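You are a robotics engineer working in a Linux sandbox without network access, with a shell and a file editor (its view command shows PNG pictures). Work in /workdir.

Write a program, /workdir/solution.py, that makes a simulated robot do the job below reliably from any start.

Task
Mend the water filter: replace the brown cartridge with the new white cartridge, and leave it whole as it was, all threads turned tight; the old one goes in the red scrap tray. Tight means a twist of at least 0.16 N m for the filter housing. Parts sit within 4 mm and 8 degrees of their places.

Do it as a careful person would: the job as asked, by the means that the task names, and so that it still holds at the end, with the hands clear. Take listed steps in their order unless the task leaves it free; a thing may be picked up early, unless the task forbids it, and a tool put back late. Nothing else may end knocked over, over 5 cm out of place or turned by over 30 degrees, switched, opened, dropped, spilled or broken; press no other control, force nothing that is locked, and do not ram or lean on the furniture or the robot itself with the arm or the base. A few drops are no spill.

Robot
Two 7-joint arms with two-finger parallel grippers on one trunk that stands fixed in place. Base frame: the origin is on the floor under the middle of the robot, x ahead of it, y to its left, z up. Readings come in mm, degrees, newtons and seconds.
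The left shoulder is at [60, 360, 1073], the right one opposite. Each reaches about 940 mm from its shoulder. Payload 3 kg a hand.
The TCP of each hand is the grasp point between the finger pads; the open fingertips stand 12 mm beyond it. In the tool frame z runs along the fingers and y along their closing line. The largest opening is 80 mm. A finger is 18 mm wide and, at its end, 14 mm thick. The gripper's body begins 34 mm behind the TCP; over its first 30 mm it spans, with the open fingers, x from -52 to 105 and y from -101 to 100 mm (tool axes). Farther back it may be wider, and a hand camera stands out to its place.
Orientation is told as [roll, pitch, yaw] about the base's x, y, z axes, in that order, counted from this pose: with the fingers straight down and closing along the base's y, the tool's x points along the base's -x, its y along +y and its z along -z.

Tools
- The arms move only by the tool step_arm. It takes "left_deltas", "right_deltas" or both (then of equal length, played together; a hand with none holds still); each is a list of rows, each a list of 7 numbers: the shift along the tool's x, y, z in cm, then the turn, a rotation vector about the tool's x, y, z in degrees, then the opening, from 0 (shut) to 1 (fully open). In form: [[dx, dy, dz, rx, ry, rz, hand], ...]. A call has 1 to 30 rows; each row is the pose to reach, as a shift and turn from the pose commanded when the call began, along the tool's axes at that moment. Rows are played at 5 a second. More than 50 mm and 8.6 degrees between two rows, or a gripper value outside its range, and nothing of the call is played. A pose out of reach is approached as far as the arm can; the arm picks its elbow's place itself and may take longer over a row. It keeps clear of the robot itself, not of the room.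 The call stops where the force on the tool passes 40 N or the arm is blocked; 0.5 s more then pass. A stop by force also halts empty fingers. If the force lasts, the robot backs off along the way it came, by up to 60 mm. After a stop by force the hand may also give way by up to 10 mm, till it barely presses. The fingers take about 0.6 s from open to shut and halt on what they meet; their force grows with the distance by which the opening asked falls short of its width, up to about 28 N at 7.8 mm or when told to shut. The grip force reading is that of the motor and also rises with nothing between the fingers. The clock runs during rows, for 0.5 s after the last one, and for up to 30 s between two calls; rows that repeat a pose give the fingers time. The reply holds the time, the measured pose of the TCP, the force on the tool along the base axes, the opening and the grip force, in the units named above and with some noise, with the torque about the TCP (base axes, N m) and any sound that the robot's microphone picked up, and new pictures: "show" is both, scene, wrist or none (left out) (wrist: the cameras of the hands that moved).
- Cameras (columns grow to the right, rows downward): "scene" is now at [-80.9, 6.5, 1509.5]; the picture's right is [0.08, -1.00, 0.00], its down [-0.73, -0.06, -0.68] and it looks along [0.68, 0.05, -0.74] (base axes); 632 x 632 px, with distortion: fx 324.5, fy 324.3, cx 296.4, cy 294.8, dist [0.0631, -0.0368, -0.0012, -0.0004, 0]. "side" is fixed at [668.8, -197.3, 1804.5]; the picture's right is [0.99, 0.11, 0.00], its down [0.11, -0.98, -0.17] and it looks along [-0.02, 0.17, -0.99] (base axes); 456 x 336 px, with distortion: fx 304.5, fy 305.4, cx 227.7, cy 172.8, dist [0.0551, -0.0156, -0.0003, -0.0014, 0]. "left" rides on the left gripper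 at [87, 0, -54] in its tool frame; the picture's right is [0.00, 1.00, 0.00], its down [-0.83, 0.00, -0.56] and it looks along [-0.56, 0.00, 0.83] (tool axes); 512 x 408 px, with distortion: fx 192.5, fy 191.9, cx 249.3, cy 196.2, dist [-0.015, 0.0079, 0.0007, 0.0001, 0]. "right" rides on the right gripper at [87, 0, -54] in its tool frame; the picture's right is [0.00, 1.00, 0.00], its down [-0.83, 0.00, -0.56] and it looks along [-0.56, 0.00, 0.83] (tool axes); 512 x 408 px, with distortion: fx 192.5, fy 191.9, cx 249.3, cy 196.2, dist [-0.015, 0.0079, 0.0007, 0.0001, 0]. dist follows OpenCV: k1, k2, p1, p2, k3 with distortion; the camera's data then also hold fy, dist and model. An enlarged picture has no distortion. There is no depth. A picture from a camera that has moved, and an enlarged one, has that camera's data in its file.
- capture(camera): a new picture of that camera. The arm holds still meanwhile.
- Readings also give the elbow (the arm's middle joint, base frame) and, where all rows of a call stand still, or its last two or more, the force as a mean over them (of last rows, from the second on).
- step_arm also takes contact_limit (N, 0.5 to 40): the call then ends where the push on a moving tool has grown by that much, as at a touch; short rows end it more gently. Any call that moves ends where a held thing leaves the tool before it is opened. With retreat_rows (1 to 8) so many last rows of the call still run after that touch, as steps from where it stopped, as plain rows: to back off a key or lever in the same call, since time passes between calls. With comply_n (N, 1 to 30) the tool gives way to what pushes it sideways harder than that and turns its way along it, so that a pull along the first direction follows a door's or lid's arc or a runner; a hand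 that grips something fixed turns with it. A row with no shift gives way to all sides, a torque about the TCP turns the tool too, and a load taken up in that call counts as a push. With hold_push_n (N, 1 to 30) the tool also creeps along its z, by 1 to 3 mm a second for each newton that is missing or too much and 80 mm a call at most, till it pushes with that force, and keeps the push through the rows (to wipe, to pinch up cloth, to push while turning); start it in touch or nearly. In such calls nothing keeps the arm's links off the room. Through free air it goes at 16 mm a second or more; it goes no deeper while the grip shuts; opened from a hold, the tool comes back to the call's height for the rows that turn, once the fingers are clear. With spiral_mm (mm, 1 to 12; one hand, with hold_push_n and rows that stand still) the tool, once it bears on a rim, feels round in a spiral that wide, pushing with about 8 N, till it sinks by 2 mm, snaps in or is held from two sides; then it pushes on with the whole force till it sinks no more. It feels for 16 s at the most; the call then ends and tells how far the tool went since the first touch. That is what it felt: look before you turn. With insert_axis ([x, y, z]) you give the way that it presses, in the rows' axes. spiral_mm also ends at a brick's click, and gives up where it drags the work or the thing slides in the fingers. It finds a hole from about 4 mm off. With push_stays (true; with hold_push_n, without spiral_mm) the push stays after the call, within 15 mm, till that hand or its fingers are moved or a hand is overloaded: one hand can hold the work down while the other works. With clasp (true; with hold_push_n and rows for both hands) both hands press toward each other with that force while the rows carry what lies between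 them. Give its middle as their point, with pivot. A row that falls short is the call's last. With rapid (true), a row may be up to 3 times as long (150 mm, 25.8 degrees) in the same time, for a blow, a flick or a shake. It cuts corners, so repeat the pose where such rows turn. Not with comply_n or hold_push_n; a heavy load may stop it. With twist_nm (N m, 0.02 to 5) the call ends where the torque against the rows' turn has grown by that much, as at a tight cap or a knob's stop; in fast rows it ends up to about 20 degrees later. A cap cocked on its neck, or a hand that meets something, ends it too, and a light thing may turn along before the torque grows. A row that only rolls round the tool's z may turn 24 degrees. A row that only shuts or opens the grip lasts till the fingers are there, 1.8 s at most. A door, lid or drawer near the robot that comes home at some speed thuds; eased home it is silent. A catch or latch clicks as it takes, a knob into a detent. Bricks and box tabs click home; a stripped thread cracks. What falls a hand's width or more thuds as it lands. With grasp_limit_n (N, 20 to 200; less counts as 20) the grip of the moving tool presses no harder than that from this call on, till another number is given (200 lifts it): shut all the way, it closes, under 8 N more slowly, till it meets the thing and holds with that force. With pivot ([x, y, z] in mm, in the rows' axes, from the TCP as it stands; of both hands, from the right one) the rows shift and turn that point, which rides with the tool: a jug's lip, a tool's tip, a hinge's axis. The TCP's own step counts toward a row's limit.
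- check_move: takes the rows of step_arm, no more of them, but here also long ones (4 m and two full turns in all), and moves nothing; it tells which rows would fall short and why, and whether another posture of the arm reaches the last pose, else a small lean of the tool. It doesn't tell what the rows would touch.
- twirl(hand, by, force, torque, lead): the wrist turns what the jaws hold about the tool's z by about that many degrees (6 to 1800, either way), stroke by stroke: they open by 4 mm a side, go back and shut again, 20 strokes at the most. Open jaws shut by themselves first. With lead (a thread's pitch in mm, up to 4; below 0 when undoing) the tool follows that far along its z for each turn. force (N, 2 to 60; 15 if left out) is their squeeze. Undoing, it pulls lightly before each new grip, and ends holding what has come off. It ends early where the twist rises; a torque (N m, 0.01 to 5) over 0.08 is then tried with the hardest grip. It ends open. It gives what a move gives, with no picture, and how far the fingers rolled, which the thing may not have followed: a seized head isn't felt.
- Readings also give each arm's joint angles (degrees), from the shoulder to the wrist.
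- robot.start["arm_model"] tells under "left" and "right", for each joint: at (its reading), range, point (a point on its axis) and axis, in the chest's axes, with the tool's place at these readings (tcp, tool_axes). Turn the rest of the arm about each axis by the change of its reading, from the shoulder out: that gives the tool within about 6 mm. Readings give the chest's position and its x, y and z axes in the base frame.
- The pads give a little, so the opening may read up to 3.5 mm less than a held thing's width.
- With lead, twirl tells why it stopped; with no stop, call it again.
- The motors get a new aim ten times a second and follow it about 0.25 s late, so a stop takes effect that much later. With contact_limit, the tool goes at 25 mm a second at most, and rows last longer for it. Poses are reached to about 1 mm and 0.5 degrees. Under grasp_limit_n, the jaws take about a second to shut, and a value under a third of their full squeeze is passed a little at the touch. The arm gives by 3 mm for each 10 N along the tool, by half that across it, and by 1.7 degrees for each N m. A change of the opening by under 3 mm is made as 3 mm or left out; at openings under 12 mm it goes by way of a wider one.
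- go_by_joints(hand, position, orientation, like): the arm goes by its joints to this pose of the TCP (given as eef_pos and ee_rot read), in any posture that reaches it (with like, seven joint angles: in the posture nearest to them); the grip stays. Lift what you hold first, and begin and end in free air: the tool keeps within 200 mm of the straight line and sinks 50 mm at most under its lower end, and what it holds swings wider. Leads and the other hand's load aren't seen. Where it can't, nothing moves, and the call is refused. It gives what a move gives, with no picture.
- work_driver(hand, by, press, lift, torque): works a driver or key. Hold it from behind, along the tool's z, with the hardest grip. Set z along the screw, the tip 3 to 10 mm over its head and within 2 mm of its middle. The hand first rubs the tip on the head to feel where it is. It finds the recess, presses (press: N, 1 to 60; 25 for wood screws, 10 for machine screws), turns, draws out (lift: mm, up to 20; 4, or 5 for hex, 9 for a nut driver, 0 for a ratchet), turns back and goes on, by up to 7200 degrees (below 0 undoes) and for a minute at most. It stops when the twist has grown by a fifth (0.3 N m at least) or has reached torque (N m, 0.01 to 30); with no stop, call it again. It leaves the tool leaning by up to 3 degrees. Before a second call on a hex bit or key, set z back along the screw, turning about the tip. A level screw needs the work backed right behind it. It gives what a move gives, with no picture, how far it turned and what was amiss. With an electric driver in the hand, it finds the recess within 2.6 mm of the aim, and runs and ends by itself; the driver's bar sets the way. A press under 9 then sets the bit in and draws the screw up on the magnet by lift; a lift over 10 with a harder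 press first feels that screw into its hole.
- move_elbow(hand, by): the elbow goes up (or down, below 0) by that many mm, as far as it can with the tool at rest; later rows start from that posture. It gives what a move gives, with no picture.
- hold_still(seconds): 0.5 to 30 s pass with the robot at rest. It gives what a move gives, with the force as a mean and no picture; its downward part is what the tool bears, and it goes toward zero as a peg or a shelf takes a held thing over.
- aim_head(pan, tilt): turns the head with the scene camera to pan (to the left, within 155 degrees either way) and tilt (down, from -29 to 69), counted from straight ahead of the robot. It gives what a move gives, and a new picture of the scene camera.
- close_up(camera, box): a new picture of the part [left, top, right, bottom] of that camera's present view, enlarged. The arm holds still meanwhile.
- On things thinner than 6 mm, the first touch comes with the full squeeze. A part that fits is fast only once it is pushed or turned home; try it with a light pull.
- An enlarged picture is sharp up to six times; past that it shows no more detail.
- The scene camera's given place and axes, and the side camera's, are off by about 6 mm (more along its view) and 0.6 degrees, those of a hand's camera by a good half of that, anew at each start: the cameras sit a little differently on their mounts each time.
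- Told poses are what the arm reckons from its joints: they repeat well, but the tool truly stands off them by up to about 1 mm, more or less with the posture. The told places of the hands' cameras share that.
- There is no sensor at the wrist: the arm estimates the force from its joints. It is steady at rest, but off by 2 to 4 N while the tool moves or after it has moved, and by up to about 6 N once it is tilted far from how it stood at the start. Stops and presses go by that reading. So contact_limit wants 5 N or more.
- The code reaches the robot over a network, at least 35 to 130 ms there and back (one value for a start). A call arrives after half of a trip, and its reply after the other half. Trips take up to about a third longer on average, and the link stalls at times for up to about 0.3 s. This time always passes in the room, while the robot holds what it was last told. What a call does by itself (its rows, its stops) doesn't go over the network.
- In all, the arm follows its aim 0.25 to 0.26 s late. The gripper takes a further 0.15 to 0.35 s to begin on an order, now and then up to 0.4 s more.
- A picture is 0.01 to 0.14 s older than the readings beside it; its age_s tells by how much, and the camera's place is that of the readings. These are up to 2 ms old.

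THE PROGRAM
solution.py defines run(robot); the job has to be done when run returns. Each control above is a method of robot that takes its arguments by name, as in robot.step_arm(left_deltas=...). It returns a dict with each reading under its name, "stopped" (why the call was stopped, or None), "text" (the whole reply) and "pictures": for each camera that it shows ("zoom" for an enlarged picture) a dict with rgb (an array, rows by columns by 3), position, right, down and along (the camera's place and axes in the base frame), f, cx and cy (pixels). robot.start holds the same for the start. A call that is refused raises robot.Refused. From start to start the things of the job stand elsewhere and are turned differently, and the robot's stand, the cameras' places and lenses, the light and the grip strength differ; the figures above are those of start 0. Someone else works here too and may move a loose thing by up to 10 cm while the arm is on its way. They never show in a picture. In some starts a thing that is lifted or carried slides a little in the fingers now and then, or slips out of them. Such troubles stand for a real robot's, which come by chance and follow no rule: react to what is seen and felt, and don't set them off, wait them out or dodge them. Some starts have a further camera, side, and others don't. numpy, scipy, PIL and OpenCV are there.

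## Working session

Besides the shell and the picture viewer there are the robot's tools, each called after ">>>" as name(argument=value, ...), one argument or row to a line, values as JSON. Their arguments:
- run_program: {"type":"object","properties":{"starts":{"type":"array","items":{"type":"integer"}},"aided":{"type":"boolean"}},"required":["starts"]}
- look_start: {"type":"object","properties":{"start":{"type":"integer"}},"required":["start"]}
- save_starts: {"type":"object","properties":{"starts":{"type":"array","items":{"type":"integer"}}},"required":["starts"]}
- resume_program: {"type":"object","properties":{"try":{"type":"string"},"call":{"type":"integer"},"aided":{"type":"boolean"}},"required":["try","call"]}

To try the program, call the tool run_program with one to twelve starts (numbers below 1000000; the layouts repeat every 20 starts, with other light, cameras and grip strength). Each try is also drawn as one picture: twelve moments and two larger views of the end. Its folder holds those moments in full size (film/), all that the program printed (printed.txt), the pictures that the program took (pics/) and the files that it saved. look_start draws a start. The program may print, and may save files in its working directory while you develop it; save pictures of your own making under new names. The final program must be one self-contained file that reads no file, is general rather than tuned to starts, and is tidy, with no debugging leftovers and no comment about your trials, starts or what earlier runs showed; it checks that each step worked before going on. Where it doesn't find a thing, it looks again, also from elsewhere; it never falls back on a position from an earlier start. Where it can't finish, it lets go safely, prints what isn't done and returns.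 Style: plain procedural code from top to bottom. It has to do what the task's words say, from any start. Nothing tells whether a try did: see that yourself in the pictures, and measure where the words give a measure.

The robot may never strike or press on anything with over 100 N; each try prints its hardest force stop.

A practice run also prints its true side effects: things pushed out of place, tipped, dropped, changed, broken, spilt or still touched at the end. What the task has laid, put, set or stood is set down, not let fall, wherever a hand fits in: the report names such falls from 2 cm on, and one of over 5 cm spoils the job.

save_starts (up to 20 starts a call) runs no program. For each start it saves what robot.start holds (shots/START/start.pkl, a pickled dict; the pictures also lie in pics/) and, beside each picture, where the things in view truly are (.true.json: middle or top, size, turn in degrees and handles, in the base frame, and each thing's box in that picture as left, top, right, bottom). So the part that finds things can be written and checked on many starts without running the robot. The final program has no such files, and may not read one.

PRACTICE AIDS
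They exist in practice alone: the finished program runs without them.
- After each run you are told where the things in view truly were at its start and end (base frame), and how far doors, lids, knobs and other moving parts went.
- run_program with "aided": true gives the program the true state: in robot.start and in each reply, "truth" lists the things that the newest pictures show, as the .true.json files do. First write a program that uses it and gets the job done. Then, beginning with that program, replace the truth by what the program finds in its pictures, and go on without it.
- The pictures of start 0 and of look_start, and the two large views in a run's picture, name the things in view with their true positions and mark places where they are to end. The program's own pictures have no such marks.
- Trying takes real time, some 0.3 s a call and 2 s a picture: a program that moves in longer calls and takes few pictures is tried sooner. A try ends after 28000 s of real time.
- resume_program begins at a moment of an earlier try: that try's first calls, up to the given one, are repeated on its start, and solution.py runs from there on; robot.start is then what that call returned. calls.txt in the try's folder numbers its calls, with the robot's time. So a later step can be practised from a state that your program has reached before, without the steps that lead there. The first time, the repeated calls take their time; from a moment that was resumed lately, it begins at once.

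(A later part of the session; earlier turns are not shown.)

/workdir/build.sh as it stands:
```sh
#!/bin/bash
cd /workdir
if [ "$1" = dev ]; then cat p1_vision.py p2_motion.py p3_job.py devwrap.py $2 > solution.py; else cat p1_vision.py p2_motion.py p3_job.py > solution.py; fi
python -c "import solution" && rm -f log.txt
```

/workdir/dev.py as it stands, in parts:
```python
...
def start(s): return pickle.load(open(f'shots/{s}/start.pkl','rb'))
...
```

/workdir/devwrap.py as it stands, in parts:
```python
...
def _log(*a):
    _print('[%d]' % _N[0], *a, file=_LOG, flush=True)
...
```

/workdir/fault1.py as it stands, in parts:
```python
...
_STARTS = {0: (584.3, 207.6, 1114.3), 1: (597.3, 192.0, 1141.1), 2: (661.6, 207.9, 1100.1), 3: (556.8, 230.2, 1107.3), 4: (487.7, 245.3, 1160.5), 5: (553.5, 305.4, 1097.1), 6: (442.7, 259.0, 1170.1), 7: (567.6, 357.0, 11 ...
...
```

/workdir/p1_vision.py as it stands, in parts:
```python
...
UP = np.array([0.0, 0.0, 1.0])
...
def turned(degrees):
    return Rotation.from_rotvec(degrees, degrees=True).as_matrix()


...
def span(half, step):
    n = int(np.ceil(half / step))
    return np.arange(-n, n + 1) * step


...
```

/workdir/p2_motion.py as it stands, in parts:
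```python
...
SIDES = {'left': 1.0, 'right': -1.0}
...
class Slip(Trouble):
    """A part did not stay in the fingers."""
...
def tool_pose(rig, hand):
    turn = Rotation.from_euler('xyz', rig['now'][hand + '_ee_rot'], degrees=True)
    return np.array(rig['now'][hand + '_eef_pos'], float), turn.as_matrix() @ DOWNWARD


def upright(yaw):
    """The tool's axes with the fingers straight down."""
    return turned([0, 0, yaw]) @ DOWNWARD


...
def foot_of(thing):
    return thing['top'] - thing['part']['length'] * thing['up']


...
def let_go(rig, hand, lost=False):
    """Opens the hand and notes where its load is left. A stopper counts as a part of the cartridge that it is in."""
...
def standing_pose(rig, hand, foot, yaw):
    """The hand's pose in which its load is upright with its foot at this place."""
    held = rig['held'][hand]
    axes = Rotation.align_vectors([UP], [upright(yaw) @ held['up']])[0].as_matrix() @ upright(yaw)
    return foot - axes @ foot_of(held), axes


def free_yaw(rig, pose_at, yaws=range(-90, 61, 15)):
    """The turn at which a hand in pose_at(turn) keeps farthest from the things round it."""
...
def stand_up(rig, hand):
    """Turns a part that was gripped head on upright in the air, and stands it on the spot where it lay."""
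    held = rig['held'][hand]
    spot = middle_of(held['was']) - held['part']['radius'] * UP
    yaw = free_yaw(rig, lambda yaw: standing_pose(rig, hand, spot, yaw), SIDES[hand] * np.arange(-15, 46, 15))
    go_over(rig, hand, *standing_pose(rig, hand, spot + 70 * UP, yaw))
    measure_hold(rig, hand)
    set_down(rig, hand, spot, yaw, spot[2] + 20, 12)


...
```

```bash
cd /workdir; for d in runs/0{14,16,20,22,31,37}_*; do grep -H MOVED $d/log.txt 2>/dev/null; done | cut -c6-150 | head -30; python - <<'EOF'
p=open('/workdir/p2_motion.py').read()
a="""    yaw = free_yaw(rig, lambda yaw: standing_pose(rig, hand, spot, yaw), SIDES[hand] * np.arange(-15, 46, 15))
"""
b="""    inward = 30 * SIDES[hand]  # The elbow swings to the side toward which the wrist leans.
    yaw = inward + free_yaw(rig, lambda yaw: standing_pose(rig, hand, spot, inward + yaw), span(30, 15))
"""
assert a in p
open('/workdir/p2_motion.py','w').write(p.replace(a,b))
f=open('/workdir/fault1.py').read()
head=f[:f.index('_PLAN =')]
open('/workdir/fault3.py','w').write(head+'''_AZ = {0: 90, 2: 90, 3: 90, 4: -90, 5: 180, 6: 90, 7: 150, 8: 90, 10: 0, 11: 0, 12: 120, 13: 20, 14: 90, 15: 60, 16: 100, 17: 70, 18: 90, 19: 90, 1: 90, 9: 90}
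_F = {}
_run0 = run
def run(robot):
    k = min(_STARTS, key=lambda s: np.linalg.norm(np.subtract(_STARTS[s], robot.start['left_eef_pos'])))
    _F.update(az=_AZ[k], k=k); _log('>> plan', _F['az'])
    _run0(robot)
_attempt1 = attempt
def attempt(rig, step):
    _F['step'] = step
    if step is screw_on: rig['done'].add(step); return
    _attempt1(rig, step)
_r0 = reach
def reach(rig, hand, *a, **k):
    try: _r0(rig, hand, *a, **k)
    finally:
        if 'fell' in _F: _log('    at', rig['now'][hand + '_eef_pos'], rig['now'][hand + '_ee_rot'], np.round(rig['now'][hand + '_joint angles']), 'elbow', rig['now'][hand + '_elbow'])
_lift0 = lift
def lift(rig, hand, height):
    if _F['step'] is not put_housing_on or 'fell' in _F: return _lift0(rig, hand, height)
    _F['fell'] = 1
    p, a = tool_pose(rig, hand); was = rig['held'][hand]['was']; foot = foot_of(was); az = np.radians(_F['az']); d = np.array([np.cos(az), np.sin(az), 0])
    reach(rig, hand, p + 6 * UP, a, step=15)
    yaw = (_F['az'] + 120) % 180 - 120
    reach(rig, hand, p + 6 * UP, upright(yaw))
    R = turned(np.cross(UP, d) * 25); piv = foot + 31 * d
    reach(rig, hand, piv + R @ (p - piv) + 3 * UP, R @ upright(yaw), step=15)
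    let_go(rig, hand, lost=True)
    rig['things']['housing'].update(was, lost=True)
    raise Slip('INJECTED topple')
''')
EOF
./build.sh dev fault3.py; awk 'length>120' p1_vision.py p2_motion.py p3_job.py
```

```text
014_start1/log.txt:[67]   MOVED 108.3 cartridge stopper [732.  15. 900.] [739.  11. 901.] tilt 4 yaw -97.0
014_start1/log.txt:[67]   MOVED 108.3 brown cartridge [732.  15. 839.] [735.  13. 840.] tilt 4 yaw -97.0
014_start1/log.txt:[106]   MOVED 145.4 cartridge stopper [739.  11. 901.] [731.  15. 899.] tilt 0 yaw -95.0
014_start1/log.txt:[106]   MOVED 145.4 brown cartridge [735.  13. 840.] [732.  15. 838.] tilt 0 yaw -97.0
014_start1/log.txt:[202]   MOVED 264.7 cartridge stopper [755. 229. 872.] [754. 232. 872.] tilt 0 yaw -82.0
014_start17/log.txt:[269]   MOVED 343.1 white cartridge [729.  48. 838.] [732.  47. 838.] tilt 0 yaw -115.0
014_start17/log.txt:[269]   MOVED 343.1 cartridge stopper [729.  48. 899.] [732.  47. 899.] tilt 0 yaw -124.0
016_start3/log.txt:[261]   MOVED 366.1 water filter base [736.   8. 815.] [730.   7. 815.] tilt 0 yaw -100.0
016_start34/log.txt:[168]   MOVED 231.3 white cartridge [757. 330. 811.] [759. 336. 811.] tilt 0 yaw -87.0
016_start34/log.txt:[168]   MOVED 231.3 cartridge stopper [757. 330. 872.] [759. 336. 872.] tilt 0 yaw -44.0
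016_start9/log.txt:[252]   MOVED 342.7 water filter base [669.  37. 815.] [665.  32. 815.] tilt 0 yaw -58.0
022_start42/log.txt:[19]   MOVED 363.4 water filter base [676. -73. 815.] [673. -72. 815.] tilt 0 yaw -160.0
022_start42/log.txt:[48]   MOVED 394.2 water filter base [673. -71. 815.] [670. -72. 815.] tilt 0 yaw -164.0
022_start42/log.txt:[48]   MOVED 394.2 white cartridge [713. -48. 838.] [711. -51. 838.] tilt 0 yaw -70.0
022_start42/log.txt:[48]   MOVED 394.2 cartridge stopper [713. -48. 899.] [711. -51. 899.] tilt 0 yaw -163.0
037_start1/log.txt:[191]   MOVED 269.1 filter housing [622. 107. 820.] [606. 230. 780.] tilt 92 yaw 8.0
037_start37/log.txt:[275]   MOVED 372.9 water filter base [723.   3. 815.] [720.   4. 815.] tilt 0 yaw -110.0
```

>>> run_program(
  starts=[0,2,3,4,5,6,7,10,11,12,13,14],
  aided=true,
)

```text
start 0: the program ran to its end; ended at 330 s after 213 calls; force stops 0; side effects: none; picture: runs/042_start0/film.png
truly, at the start (base frame, mm): water filter base middle [635.0, -18.0, 815.0], turned -76.0 degrees; white cartridge middle [686.0, 276.0, 811.0], turned -65.0 degrees; cartridge stopper middle [616.0, 23.0, 899.0], turned -76.0 degrees; filter housing middle [616.0, 23.0, 852.0], turned -76.0 degrees; brown cartridge middle [616.0, 23.0, 838.0], turned -76.0 degrees; filter scrap top [674.0, -308.0, 754.0], turned -71.0 degrees; teal tray middle [686.0, 276.0, 756.0], turned -65.0 degrees; red scrap tray middle [674.0, -308.0, 767.0], turned -71.0 degrees
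truly, at the end (base frame, mm): water filter base middle [635.0, -18.0, 815.0], turned -76.0 degrees; white cartridge middle [616.0, 23.0, 838.0], turned -64.0 degrees; cartridge stopper middle [616.0, 23.0, 899.0], turned -57.0 degrees; filter housing middle [1141.0, 354.0, 780.0], turned -158.0 degrees; brown cartridge middle [672.0, -310.0, 811.0], turned -46.0 degrees; filter scrap top [674.0, -308.0, 754.0], turned -71.0 degrees; red scrap tray middle [674.0, -308.0, 767.0], turned -71.0 degrees; teal tray middle [686.0, 276.0, 756.0], turned -65.0 degrees
Could not put the housing back: INJECTED topple.
Could not put the housing back: the left hand does not reach.
Could not put the housing back: the left hand does not reach.
Could not put the housing back: the left hand does not reach.
Could not put the housing back: the left hand does not reach.
Could not put the housing back: the left hand does not reach.
Not done: put the housing back; screw the housing tight.

start 2: the program ran to its end; ended at 328 s after 224 calls; force stops 0; side effects: filter housing on the floor; picture: runs/042_start2/film.png
truly, at the start (base frame, mm): water filter base middle [676.0, -76.0, 815.0], turned -156.0 degrees; white cartridge middle [696.0, 169.0, 811.0], turned -78.0 degrees; cartridge stopper middle [713.0, -50.0, 899.0], turned -156.0 degrees; filter housing middle [713.0, -50.0, 852.0], turned -156.0 degrees; brown cartridge middle [713.0, -50.0, 838.0], turned -156.0 degrees; filter scrap top [671.0, -323.0, 754.0], turned -66.0 degrees; teal tray middle [696.0, 169.0, 756.0], turned -78.0 degrees; red scrap tray middle [671.0, -323.0, 767.0], turned -66.0 degrees
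truly, at the end (base frame, mm): water filter base middle [676.0, -75.0, 815.0], turned -156.0 degrees; white cartridge middle [713.0, -50.0, 838.0], turned -62.0 degrees; cartridge stopper middle [713.0, -50.0, 899.0], turned -155.0 degrees; filter housing middle [590.0, 171.0, 30.0], turned -67.0 degrees; brown cartridge middle [668.0, -323.0, 811.0], turned -155.0 degrees; filter scrap top [671.0, -323.0, 754.0], turned -66.0 degrees; red scrap tray middle [671.0, -323.0, 767.0], turned -66.0 degrees; teal tray middle [696.0, 169.0, 756.0], turned -78.0 degrees
Could not put the housing back: INJECTED topple.
Could not put the housing back: the housing is not to be found.
Could not put the housing back: the housing is not to be found.
Could not put the housing back: the housing is not to be found.
Could not put the housing back: the housing is not to be found.
Could not put the housing back: the housing is not to be found.
Not done: put the housing back; screw the housing tight.

start 3: the program ran to its end; ended at 343 s after 235 calls; force stops 0; side effects: filter housing on the floor; picture: runs/042_start3/film.png
truly, at the start (base frame, mm): water filter base middle [735.0, 8.0, 815.0], turned -93.0 degrees; white cartridge middle [714.0, 278.0, 811.0], turned -103.0 degrees; cartridge stopper middle [729.0, 52.0, 899.0], turned -93.0 degrees; filter housing middle [729.0, 52.0, 852.0], turned -93.0 degrees; brown cartridge middle [729.0, 52.0, 838.0], turned -93.0 degrees; filter scrap top [708.0, -236.0, 754.0], turned -71.0 degrees; teal tray middle [714.0, 278.0, 756.0], turned -103.0 degrees
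truly, at the end (base frame, mm): water filter base middle [736.0, 8.0, 815.0], turned -92.0 degrees; white cartridge middle [730.0, 53.0, 838.0], turned -73.0 degrees; cartridge stopper middle [730.0, 53.0, 899.0], turned -122.0 degrees; filter housing middle [-9.0, 314.0, 30.0], turned 42.0 degrees; brown cartridge middle [706.0, -237.0, 811.0], turned -122.0 degrees; filter scrap top [709.0, -236.0, 754.0], turned -71.0 degrees; red scrap tray middle [709.0, -236.0, 767.0], turned -71.0 degrees; teal tray middle [714.0, 278.0, 756.0], turned -103.0 degrees
Could not put the housing back: INJECTED topple.
Could not put the housing back: the housing is not to be found.
Could not put the housing back: the housing is not to be found.
Could not put the housing back: the housing is not to be found.
Could not put the housing back: the housing is not to be found.
Could not put the housing back: the housing is not to be found.
Not done: put the housing back; screw the housing tight.

start 4: the program ran to its end; ended at 356 s after 238 calls; force stops 0; side effects: none; picture: runs/042_start4/film.png
truly, at the start (base frame, mm): water filter base middle [545.0, -48.0, 815.0], turned -76.0 degrees; white cartridge middle [578.0, 259.0, 811.0], turned -63.0 degrees; cartridge stopper middle [526.0, -7.0, 899.0], turned -76.0 degrees; filter housing middle [526.0, -7.0, 852.0], turned -76.0 degrees; brown cartridge middle [526.0, -7.0, 838.0], turned -76.0 degrees; filter scrap top [561.0, -287.0, 754.0], turned -82.0 degrees; red scrap tray middle [561.0, -287.0, 767.0], turned -82.0 degrees; water filter leaflet middle [812.0, -187.0, 883.0], turned -86.0 degrees; teal tray middle [578.0, 259.0, 756.0], turned -63.0 degrees
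truly, at the end (base frame, mm): water filter base middle [546.0, -47.0, 815.0], turned -75.0 degrees; white cartridge middle [526.0, -5.0, 838.0], turned -62.0 degrees; cartridge stopper middle [526.0, -5.0, 899.0], turned -59.0 degrees; filter housing middle [526.0, -6.0, 861.0], turned 178.0 degrees; brown cartridge middle [560.0, -288.0, 811.0], turned -60.0 degrees; filter scrap top [561.0, -287.0, 754.0], turned -82.0 degrees; teal tray middle [578.0, 259.0, 756.0], turned -63.0 degrees; red scrap tray middle [561.0, -287.0, 767.0], turned -82.0 degrees; water filter leaflet middle [812.0, -189.0, 883.0], turned -86.0 degrees
Could not put the housing back: INJECTED topple.
The filter is mended.

start 5: the program ran to its end; ended at 348 s after 236 calls; force stops 0; side effects: none; picture: runs/042_start5/film.png
truly, at the start (base frame, mm): water filter base middle [669.0, 41.0, 815.0], turned -107.0 degrees; white cartridge middle [683.0, 320.0, 811.0], turned -104.0 degrees; cartridge stopper middle [674.0, 86.0, 899.0], turned -107.0 degrees; filter housing middle [674.0, 86.0, 852.0], turned -107.0 degrees; brown cartridge middle [674.0, 86.0, 838.0], turned -107.0 degrees; filter scrap top [680.0, -213.0, 754.0], turned -99.0 degrees; teal tray middle [683.0, 320.0, 756.0], turned -104.0 degrees; red scrap tray middle [680.0, -213.0, 767.0], turned -99.0 degrees
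truly, at the end (base frame, mm): water filter base middle [669.0, 41.0, 815.0], turned -107.0 degrees; white cartridge middle [674.0, 86.0, 838.0], turned -104.0 degrees; cartridge stopper middle [674.0, 86.0, 899.0], turned -122.0 degrees; filter housing middle [710.0, 167.0, 780.0], turned -106.0 degrees; brown cartridge middle [678.0, -213.0, 811.0], turned -121.0 degrees; filter scrap top [680.0, -213.0, 754.0], turned -99.0 degrees; red scrap tray middle [680.0, -213.0, 767.0], turned -99.0 degrees; teal tray middle [683.0, 320.0, 756.0], turned -104.0 degrees
Could not put the housing back: INJECTED topple.
Could not put the housing back: the left hand met something.
Could not put the housing back: the left hand met something.
Could not put the housing back: the left hand met something.
Could not put the housing back: the left hand met something.
Could not put the housing back: the left hand met something.
Not done: put the housing back; screw the housing tight.

start 6: the program ran to its end; ended at 378 s after 253 calls; force stops 0; side effects: none; picture: runs/042_start6/film.png
truly, at the start (base frame, mm): water filter base middle [578.0, 17.0, 815.0], turned -73.0 degrees; white cartridge middle [613.0, 339.0, 811.0], turned -105.0 degrees; cartridge stopper middle [557.0, 57.0, 899.0], turned -73.0 degrees; filter housing middle [557.0, 57.0, 852.0], turned -73.0 degrees; brown cartridge middle [557.0, 57.0, 838.0], turned -73.0 degrees; filter scrap top [607.0, -232.0, 754.0], turned -77.0 degrees; red scrap tray middle [607.0, -232.0, 767.0], turned -77.0 degrees; water filter leaflet middle [822.0, -159.0, 883.0], turned -87.0 degrees
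truly, at the end (base frame, mm): water filter base middle [578.0, 17.0, 815.0], turned -73.0 degrees; white cartridge middle [556.0, 58.0, 838.0], turned -105.0 degrees; cartridge stopper middle [556.0, 57.0, 899.0], turned -56.0 degrees; filter housing middle [557.0, 57.0, 861.0], turned -130.0 degrees; brown cartridge middle [606.0, -232.0, 811.0], turned -59.0 degrees; filter scrap top [608.0, -232.0, 754.0], turned -77.0 degrees; teal tray middle [613.0, 339.0, 756.0], turned -105.0 degrees; red scrap tray middle [608.0, -232.0, 767.0], turned -77.0 degrees; water filter leaflet middle [822.0, -159.0, 883.0], turned -87.0 degrees
Could not put the housing back: INJECTED topple.
Could not put the housing back: the housing slipped out.
The filter is mended.

start 7: the program ran to its end; ended at 349 s after 232 calls; force stops 0; side effects: none; picture: runs/042_start7/film.png
truly, at the start (base frame, mm): water filter base middle [633.0, 103.0, 815.0], turned -74.0 degrees; white cartridge middle [635.0, 354.0, 811.0], turned -74.0 degrees; cartridge stopper middle [612.0, 144.0, 899.0], turned -74.0 degrees; filter housing middle [612.0, 144.0, 852.0], turned -74.0 degrees; brown cartridge middle [612.0, 144.0, 838.0], turned -74.0 degrees; filter scrap top [610.0, -193.0, 754.0], turned -76.0 degrees; water filter leaflet middle [897.0, -104.0, 883.0], turned -81.0 degrees; teal tray middle [635.0, 354.0, 756.0], turned -74.0 degrees; red scrap tray middle [610.0, -193.0, 767.0], turned -76.0 degrees
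truly, at the end (base frame, mm): water filter base middle [632.0, 104.0, 815.0], turned -75.0 degrees; white cartridge middle [612.0, 145.0, 838.0], turned -74.0 degrees; cartridge stopper middle [612.0, 145.0, 899.0], turned -57.0 degrees; filter housing middle [612.0, 144.0, 861.0], turned -129.0 degrees; brown cartridge middle [609.0, -194.0, 811.0], turned -45.0 degrees; filter scrap top [611.0, -193.0, 754.0], turned -76.0 degrees; red scrap tray middle [611.0, -193.0, 767.0], turned -76.0 degrees; teal tray middle [635.0, 354.0, 756.0], turned -74.0 degrees
Could not put the housing back: INJECTED topple.
The filter is mended.

start 10: the program ran to its end; ended at 285 s after 211 calls; force stops 1, the hardest at 45 N; side effects: none; picture: runs/042_start10/film.png
truly, at the start (base frame, mm): water filter base middle [450.0, -56.0, 815.0], turned -73.0 degrees; white cartridge middle [507.0, 262.0, 811.0], turned -98.0 degrees; cartridge stopper middle [428.0, -16.0, 899.0], turned -73.0 degrees; filter housing middle [428.0, -16.0, 852.0], turned -73.0 degrees; brown cartridge middle [428.0, -16.0, 838.0], turned -73.0 degrees; filter scrap top [462.0, -304.0, 754.0], turned -90.0 degrees; water filter leaflet middle [701.0, -232.0, 883.0], turned -88.0 degrees; red scrap tray middle [462.0, -304.0, 767.0], turned -90.0 degrees; teal tray middle [507.0, 262.0, 756.0], turned -98.0 degrees
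truly, at the end (base frame, mm): water filter base middle [451.0, -54.0, 815.0], turned -72.0 degrees; white cartridge middle [429.0, -14.0, 838.0], turned -96.0 degrees; cartridge stopper middle [429.0, -14.0, 899.0], turned -56.0 degrees; filter housing middle [428.0, -14.0, 861.0], turned 23.0 degrees; brown cartridge middle [463.0, -304.0, 811.0], turned -42.0 degrees; filter scrap top [463.0, -303.0, 754.0], turned -90.0 degrees; water filter leaflet middle [701.0, -232.0, 883.0], turned -88.0 degrees; teal tray middle [507.0, 262.0, 756.0], turned -98.0 degrees; red scrap tray middle [463.0, -303.0, 767.0], turned -90.0 degrees
Could not put the housing back: the left hand met something.
The filter is mended.

start 11: the program ran to its end; ended at 365 s after 234 calls; force stops 1, the hardest at 50 N; side effects: none; picture: runs/042_start11/film.png
truly, at the start (base frame, mm): water filter base middle [704.0, -34.0, 815.0], turned -113.0 degrees; white cartridge middle [713.0, 206.0, 811.0], turned -90.0 degrees; cartridge stopper middle [714.0, 10.0, 899.0], turned -113.0 degrees; filter housing middle [714.0, 10.0, 852.0], turned -113.0 degrees; brown cartridge middle [714.0, 10.0, 838.0], turned -113.0 degrees; filter scrap top [702.0, -302.0, 754.0], turned -79.0 degrees; red scrap tray middle [702.0, -302.0, 767.0], turned -79.0 degrees; teal tray middle [713.0, 206.0, 756.0], turned -90.0 degrees
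truly, at the end (base frame, mm): water filter base middle [704.0, -34.0, 815.0], turned -113.0 degrees; white cartridge middle [714.0, 11.0, 838.0], turned -90.0 degrees; cartridge stopper middle [715.0, 10.0, 899.0], turned -128.0 degrees; filter housing middle [817.0, 352.0, 780.0], turned 86.0 degrees; brown cartridge middle [700.0, -304.0, 811.0], turned -113.0 degrees; filter scrap top [703.0, -302.0, 754.0], turned -79.0 degrees; red scrap tray middle [703.0, -302.0, 767.0], turned -79.0 degrees; teal tray middle [713.0, 206.0, 756.0], turned -90.0 degrees
Could not put the housing back: INJECTED topple.
Could not put the housing back: the left hand met something.
Could not put the housing back: the left hand met something.
Could not put the housing back: the left hand met something.
Could not put the housing back: the left hand met something.
Could not put the housing back: the left hand met something.
Not done: put the housing back; screw the housing tight.

start 12: the program ran to its end; ended at 313 s after 211 calls; force stops 0; side effects: none; picture: runs/042_start12/film.png
truly, at the start (base frame, mm): water filter base middle [564.0, 12.0, 815.0], turned -100.0 degrees; white cartridge middle [618.0, 296.0, 811.0], turned -122.0 degrees; cartridge stopper middle [563.0, 57.0, 899.0], turned -100.0 degrees; filter housing middle [563.0, 57.0, 852.0], turned -100.0 degrees; brown cartridge middle [563.0, 57.0, 838.0], turned -100.0 degrees; filter scrap top [563.0, -234.0, 754.0], turned -74.0 degrees; water filter leaflet middle [788.0, -171.0, 883.0], turned -86.0 degrees; teal tray middle [618.0, 296.0, 756.0], turned -122.0 degrees; red scrap tray middle [563.0, -234.0, 767.0], turned -74.0 degrees
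truly, at the end (base frame, mm): water filter base middle [564.0, 12.0, 815.0], turned -100.0 degrees; white cartridge middle [563.0, 57.0, 838.0], turned -121.0 degrees; cartridge stopper middle [563.0, 57.0, 899.0], turned -127.0 degrees; filter housing middle [1090.0, 444.0, 780.0], turned 34.0 degrees; brown cartridge middle [561.0, -234.0, 811.0], turned -114.0 degrees; filter scrap top [564.0, -234.0, 754.0], turned -74.0 degrees; red scrap tray middle [564.0, -234.0, 767.0], turned -74.0 degrees; teal tray middle [618.0, 296.0, 756.0], turned -122.0 degrees; water filter leaflet middle [788.0, -171.0, 883.0], turned -86.0 degrees
Could not put the housing back: INJECTED topple.
Could not put the housing back: the left hand does not reach.
Could not put the housing back: the left hand does not reach.
Could not put the housing back: the left hand does not reach.
Could not put the housing back: the left hand does not reach.
Could not put the housing back: the left hand does not reach.
Not done: put the housing back; screw the housing tight.

start 13: the program ran to its end; ended at 365 s after 240 calls; force stops 0; side effects: none; picture: runs/042_start13/film.png
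truly, at the start (base frame, mm): water filter base middle [641.0, 48.0, 815.0], turned -90.0 degrees; white cartridge middle [722.0, 331.0, 811.0], turned -69.0 degrees; cartridge stopper middle [632.0, 93.0, 899.0], turned -90.0 degrees; filter housing middle [632.0, 93.0, 852.0], turned -90.0 degrees; brown cartridge middle [632.0, 93.0, 838.0], turned -90.0 degrees; filter scrap top [652.0, -182.0, 754.0], turned -91.0 degrees; red scrap tray middle [652.0, -182.0, 767.0], turned -91.0 degrees; teal tray middle [722.0, 331.0, 756.0], turned -69.0 degrees
truly, at the end (base frame, mm): water filter base middle [641.0, 49.0, 815.0], turned -90.0 degrees; white cartridge middle [632.0, 93.0, 838.0], turned -85.0 degrees; cartridge stopper middle [632.0, 93.0, 899.0], turned -59.0 degrees; filter housing middle [632.0, 93.0, 861.0], turned 23.0 degrees; brown cartridge middle [651.0, -184.0, 811.0], turned -60.0 degrees; filter scrap top [653.0, -182.0, 754.0], turned -90.0 degrees; red scrap tray middle [653.0, -182.0, 767.0], turned -90.0 degrees; teal tray middle [722.0, 331.0, 756.0], turned -69.0 degrees
Could not put the housing back: INJECTED topple.
The filter is mended.

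start 14: the program ran to its end; ended at 371 s after 243 calls; force stops 0; side effects: none; picture: runs/042_start14/film.png
truly, at the start (base frame, mm): water filter base middle [731.0, 12.0, 815.0], turned -78.0 degrees; white cartridge middle [757.0, 330.0, 811.0], turned -87.0 degrees; cartridge stopper middle [713.0, 54.0, 899.0], turned -78.0 degrees; filter housing middle [713.0, 54.0, 852.0], turned -78.0 degrees; brown cartridge middle [713.0, 54.0, 838.0], turned -78.0 degrees; filter scrap top [705.0, -242.0, 754.0], turned -69.0 degrees; red scrap tray middle [705.0, -242.0, 767.0], turned -69.0 degrees; teal tray middle [757.0, 330.0, 756.0], turned -87.0 degrees
truly, at the end (base frame, mm): water filter base middle [730.0, 12.0, 815.0], turned -79.0 degrees; white cartridge middle [713.0, 54.0, 838.0], turned -102.0 degrees; cartridge stopper middle [713.0, 54.0, 899.0], turned -66.0 degrees; filter housing middle [713.0, 54.0, 861.0], turned -129.0 degrees; brown cartridge middle [703.0, -243.0, 811.0], turned -49.0 degrees; filter scrap top [705.0, -242.0, 754.0], turned -69.0 degrees; red scrap tray middle [705.0, -242.0, 767.0], turned -69.0 degrees; teal tray middle [757.0, 330.0, 756.0], turned -87.0 degrees
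Could not put the housing back: INJECTED topple.
The filter is mended.
```

```bash
cd /workdir; for s in 5 11 10; do echo "### $s"; awk '/== put the housing back/{n++} n>=1' runs/042_start$s/log.txt | cut -c1-165 | grep -v "stand \|free " | head -$([ $s = 10 ] && echo 12 || echo 44); done
```

```text
### 5
[156] == put the housing back 223.1 wall 285
[158]   measure True HOUSING [819.  216.3 890.3] lean 0 err [-0.   1.3]
[164]   grip housing 235.0 55.9 [819.3, 215.9, 866.0] [0.3, 2.7, -0.6]
[165]     at [819.1, 216.0, 872.1] [0.4, 0.0, 0.0] [10. 55.  1. 63. -1. 62. 11.] elbow [361.0, 303.1, 1184.8]
[166]     at [819.3, 215.0, 872.9] [-0.1, 0.0, 0.0] [10. 55.  1. 63. -1. 62. 11.] elbow [361.1, 304.1, 1185.9]
[167]     at [767.5, 215.6, 872.0] [-0.3, -24.8, 0.3] [ 17.  37.  -6. 105.  -7.  14.  20.] elbow [306.9, 294.0, 1276.0]
[167]   let go housing 238.0 foot [816.  215.  765.8] [1.0, -0.3, -1.3] LOST
[170]   MOVED 241.5 filter housing [819. 215. 820.] [710. 167. 780.] tilt 92 yaw -106.0
[171]   LOST state [('white car', [674.0, 87.0, 838.0], 0), ('cartridge', [674.0, 87.0, 899.0], 0), ('filter ho', [710.0, 167.0, 780.0], 92), ('brown car', [678.0, -
[171] >> Could not put the housing back: INJECTED topple.
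[171]   elbow 306.1 360.1 [ 17.  37.  -6. 105.  -7.  14.  20.]
[171] == put the housing back 241.5 wall 304
[172]     at [766.8, 216.3, 919.7] [-0.3, -24.7, 0.3] [ 17.  32.  -6. 106.  -7.  19.  19.] elbow [288.0, 299.9, 1298.9]
[173]     at [767.4, 215.6, 920.0] [0.1, -0.3, 0.2] [12. 40.  0. 83. -0. 57. 12.] elbow [318.9, 307.1, 1264.1]
[174]     at [818.9, 217.0, 1030.1] [0.1, 0.0, 0.2] [11. 49.  0. 51. -0. 80. 11.] elbow [347.0, 306.0, 1220.0]
[175]   anyhow HOUSING [707.2 169.3 809.6] [-0.3 -1.  -0. ] 0.24
[176]     at [818.8, 215.7, 1030.0] [0.1, 0.2, -90.4] [  4.  49.  13.  51. -10.  81. -76.] elbow [350.0, 320.0, 1218.1]
[177]   anyhow HOUSING [645.  186.  780.6] [-1.   0.2 -0. ] 0.66
[178]     at [621.1, 190.1, 901.7] [0.5, 0.1, 168.3] [ -15.   23.   33.  119.  -18.   43. -163.] elbow [252.8, 367.1, 1336.0]
[179]     at [621.2, 190.5, 845.9] [0.0, -0.1, 167.9] [ -12.   30.   29.  118.  -23.   38. -160.] elbow [282.2, 367.9, 1311.9]
[180]     at [622.0, 192.7, 846.2] [-0.1, 34.9, 168.2] [  53.   37.  -47.  131.  -54.  -26. -113.] elbow [251.0, 208.2, 1290.0]
[181]   measure True HOUSING [644.1 187.8 775. ] lean 93 err [1.6 0.9]
[184]     at [635.6, 190.2, 818.9] [0.3, 35.3, 163.9] [  45.   41.  -39.  127.  -49.  -29. -122.] elbow [278.9, 216.0, 1268.1]
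[185]   stop 266.8 stopped in row 8 (left hand): the force on the tool changed by as much as was as
[187]     at [635.5, 190.7, 818.7] [-0.2, 35.3, 163.6] [  36.   37.  -27.  131.  -35.  -25. -140.] elbow [283.0, 246.0, 1283.0]
[187] >> Could not put the housing back: the left hand met something.
[187]   elbow 367.9 360.1 [  36.   37.  -27.  131.  -35.  -25. -140.]
[187] == put the housing back 269.0 wall 328
[188]     at [635.8, 190.3, 900.5] [-0.3, 35.3, 163.6] [  27.   22.  -19.  133.  -46.  -13. -137.] elbow [239.9, 299.0, 1338.0]
[189]     at [635.2, 190.3, 900.6] [0.3, 0.1, 163.8] [ -16.   26.   33.  116.  -20.   44. -167.] elbow [262.9, 369.9, 1328.1]
[190]     at [620.7, 194.7, 900.1] [-0.2, 0.1, 163.3] [ -16.   23.   34.  119.  -19.   43. -167.] elbow [253.0, 368.9, 1335.9]
[191]     at [620.3, 194.7, 842.1] [-0.3, 0.0, 163.8] [ -13.   30.   30.  119.  -25.   37. -163.] elbow [284.1, 371.0, 1310.9]
[192]     at [620.8, 194.4, 841.3] [0.2, 34.9, 163.6] [  38.   32.  -30.  134.  -42.  -24. -136.] elbow [265.0, 251.9, 1303.0]
[193]   measure True HOUSING [644.2 187.8 775. ] lean 92 err [1.8 0.9]
[196]     at [636.7, 190.2, 818.8] [0.1, 35.3, 164.0] [  38.   38.  -30.  130.  -39.  -26. -135.] elbow [281.9, 238.9, 1280.0]
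[197]   stop 285.9 stopped in row 9 (left hand): the force on the tool changed by as much as was as
[199]     at [636.4, 190.3, 818.4] [-0.3, 35.1, 164.0] [  34.   36.  -25.  131.  -32.  -24. -143.] elbow [283.0, 249.0, 1283.9]
[199] >> Could not put the housing back: the left hand met something.
[199]   elbow 371.0 360.2 [  34.   36.  -25.  131.  -32.  -24. -143.]
[199] == put the housing back 288.0 wall 344
[200]     at [636.4, 190.1, 900.9] [-0.3, 35.1, 164.0] [  26.   21.  -17.  134.  -41.  -13. -141.] elbow [239.2, 298.8, 1339.0]
[201]     at [636.5, 190.4, 900.2] [0.1, 0.0, 164.1] [ -12.   25.   29.  116.  -17.   44. -168.] elbow [261.9, 361.1, 1330.1]
[202]     at [620.1, 194.8, 901.3] [0.1, 0.1, 163.6] [ -13.   22.   30.  120.  -16.   42. -169.] elbow [250.0, 361.0, 1338.9]
[203]     at [620.6, 194.6, 841.3] [-0.4, -0.1, 163.6] [ -10.   29.   26.  119.  -22.   36. -165.] elbow [281.9, 362.0, 1313.1]
### 11
[159] == put the housing back 221.5 wall 276
[162]   measure True HOUSING [699.2 356.6 890.7] lean 0 err [ 0.2 -0.4]
[166]   grip housing 234.9 55.8 [699.2, 356.9, 866.5] [0.3, 1.2, 1.6]
[167]     at [698.8, 356.7, 872.3] [0.1, 0.4, -0.1] [  3.  30.  -3. 107.   2.  43.  -1.] elbow [290.0, 353.0, 1305.0]
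[168]     at [700.0, 356.7, 872.3] [-0.4, -0.1, -0.1] [  2.  30.  -2. 107.   2.  43.  -2.] elbow [290.0, 353.9, 1305.1]
[169]     at [750.8, 357.0, 872.5] [0.1, 25.0, 0.1] [ 1. 58. -2. 54.  2. 92. -0.] elbow [372.0, 354.9, 1168.8]
[169]   let go housing 238.1 foot [702.2 356.6 766.3] [-0.1, -0.6, -0.3] LOST
[172]   MOVED 241.5 filter housing [699. 357. 820.] [792. 366. 780.] tilt 92 yaw -89.0
[173]   LOST state [('white car', [714.0, 11.0, 838.0], 0), ('cartridge', [715.0, 10.0, 899.0], 0), ('filter ho', [792.0, 366.0, 780.0], 92), ('brown car', [700.0, -
[173] >> Could not put the housing back: INJECTED topple.
[173]   elbow 354.9 358.9 [ 1. 58. -2. 54.  2. 92. -0.]
[173] == put the housing back 241.5 wall 293
[174]     at [750.9, 357.1, 920.0] [0.1, 24.9, 0.2] [ 1. 56. -2. 52.  2. 97. -0.] elbow [366.9, 355.9, 1183.0]
[175]     at [751.1, 356.8, 919.8] [0.0, 0.3, 0.1] [ 2. 34. -2. 92.  2. 54. -1.] elbow [306.0, 353.1, 1288.0]
[176]     at [698.7, 356.5, 1030.5] [0.0, -0.2, 0.2] [  3.  18.  -3. 101.   1.  61.  -0.] elbow [234.1, 355.9, 1349.8]
[177]   anyhow HOUSING [859.7 366.6 780.6] [ 1.  0. -0.] 0.51
[178]     at [698.9, 356.3, 1030.4] [0.0, 0.0, -90.3] [ -6.  18.   8. 101.  -3.  61. -88.] elbow [233.9, 368.9, 1349.0]
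[179]   stop 252.7 stopped in row 12 (left hand): the arm was blocked (forearm on something outside
[180]   stop 253.6 stopped in row 2 (left hand): the arm was blocked; the commanded pose is now the
[181]     at [771.0, 362.2, 893.7] [-0.3, -0.2, -161.6] [ -13.   41.   16.   86.  -13.   55. -154.] elbow [326.1, 397.7, 1258.8]
[181] >> Could not put the housing back: the left hand met something.
[181]   elbow 399.0 358.9 [ -13.   41.   16.   86.  -13.   55. -154.]
[181] == put the housing back 254.4 wall 304
[182]     at [771.1, 362.8, 920.7] [-0.3, -0.2, -161.6] [ -14.   39.   17.   86.  -13.   58. -155.] elbow [319.0, 397.0, 1269.0]
[183]     at [770.7, 363.1, 920.6] [0.0, -0.1, -89.9] [ -4.  38.   5.  86.  -4.  56. -88.] elbow [317.8, 372.0, 1273.3]
[184]     at [700.1, 356.2, 1029.9] [0.1, -0.1, 0.0] [  7.  18.  -8. 101.   3.  61.  -1.] elbow [235.0, 348.8, 1349.1]
[185]   anyhow HOUSING [859.7 366.6 780.6] [ 1.  0. -0.] 0.52
[186]     at [699.8, 356.6, 1030.1] [-0.3, -0.1, -90.4] [ -2.  18.   3. 101.  -1.  62. -90.] elbow [235.9, 363.2, 1348.0]
[187]     at [789.4, 366.3, 858.1] [-0.3, 0.0, -180.0] [ -11.   47.   14.   80.  -13.   54. -174.] elbow [344.8, 394.0, 1228.0]
[188]   measure True HOUSING [862.  371.9 775.6] lean 92 err [-0.1 -0.3]
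[189]     at [791.6, 365.7, 826.7] [0.2, 0.0, -174.7] [ -10.   51.   12.   79.  -12.   51. -169.] elbow [354.0, 392.9, 1211.0]
[192]     at [791.4, 365.9, 781.0] [0.2, 0.0, -175.2] [ -10.   56.   12.   78.  -13.   48. -169.] elbow [364.8, 393.9, 1185.1]
[193]   grip housing 276.5 54.8 [791.2, 365.8, 780.0] [1.0, 0.1, 0.6]
[194]     at [791.3, 365.6, 839.8] [0.1, 0.0, -174.9] [ -10.   49.   13.   80.  -12.   52. -169.] elbow [351.1, 394.1, 1218.0]
[195]     at [791.2, 365.5, 839.7] [0.0, -0.2, -90.2] [  1.  48.  -2.  80.   3.  52. -92.] elbow [351.0, 356.0, 1221.1]
[196]     at [559.3, 299.0, 1149.4] [0.4, -0.3, 0.0] [ 16. -11.  -8. 119.  -2.  71.   9.] elbow [84.0, 366.0, 1398.9]
[197]   spot [818. 352. 750.]
[198]     at [817.0, 351.5, 837.8] [0.0, 0.1, 0.2] [  7.  55. -10.  70.   9.  56.  -3.] elbow [364.0, 336.0, 1189.9]
[199]     at [818.1, 351.5, 806.6] [0.0, 0.0, 0.2] [ 7. 58. -9. 68. 10. 54. -4.] elbow [370.9, 335.8, 1170.9]
[200]   stop 291.6 stopped in row 12 (left hand): the force on the tool changed by as much as was a
[200]   let go housing 291.6 foot [888.5 351.4 781.5] [0.8, -0.6, 1.5] 
[202]     at [818.2, 351.6, 841.8] [-0.3, 0.0, -0.2] [ 7. 54. -9. 69.  9. 57. -4.] elbow [364.0, 338.1, 1190.0]
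[203]     at [818.7, 351.4, 841.9] [-0.1, 0.0, -90.2] [ -4.  54.   7.  69.  -7.  57. -86.] elbow [365.0, 371.1, 1189.9]
[204]   stop 300.2 stopped in row 8 (left hand): the arm was blocked (forearm on something outside)
### 10
[168] == put the housing back 228.6 wall 289
[170]   measure True HOUSING [679.6 164.7 890.9] lean 0 err [-0.4  0.7]
[177]   grip housing 241.8 55.4 [679.9, 164.6, 867.4] [0.0, 0.8, -0.7]
[178]     at [679.7, 164.9, 873.3] [0.1, 0.0, 0.1] [ 15.  32.   2. 104.  -2.  44.  19.] elbow [286.0, 294.1, 1298.9]
[179]     at [679.6, 163.7, 873.8] [0.1, 0.0, 0.1] [ 15.  32.   2. 104.  -2.  44.  19.] elbow [286.0, 294.1, 1298.9]
[180]   stop 245.2 stopped in row 4 (left hand): the force on the tool passed its limit at 45 N (th
[182]     at [679.0, 164.5, 875.8] [0.0, 0.6, 0.1] [ 15.  32.   2. 104.  -2.  45.  19.] elbow [286.0, 295.1, 1299.1]
[182] >> Could not put the housing back: the left hand met something.
[182]   elbow 302.1 369.0 [ 15.  32.   2. 104.  -2.  45.  19.]
[182] == put the housing back 247.4 wall 307
[183]     at [677.9, 163.4, 927.6] [0.5, 0.0, 0.1] [ 16.  26.   2. 104.  -2.  50.  19.] elbow [264.9, 299.1, 1319.9]
[184]   hold HOUSING top [ -0.4  -0.4 -23.2] tilt [-1.8  0.1] share 0.79 midz 880.4 true [([676.0, 164.0, 881.0], 2)]
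```

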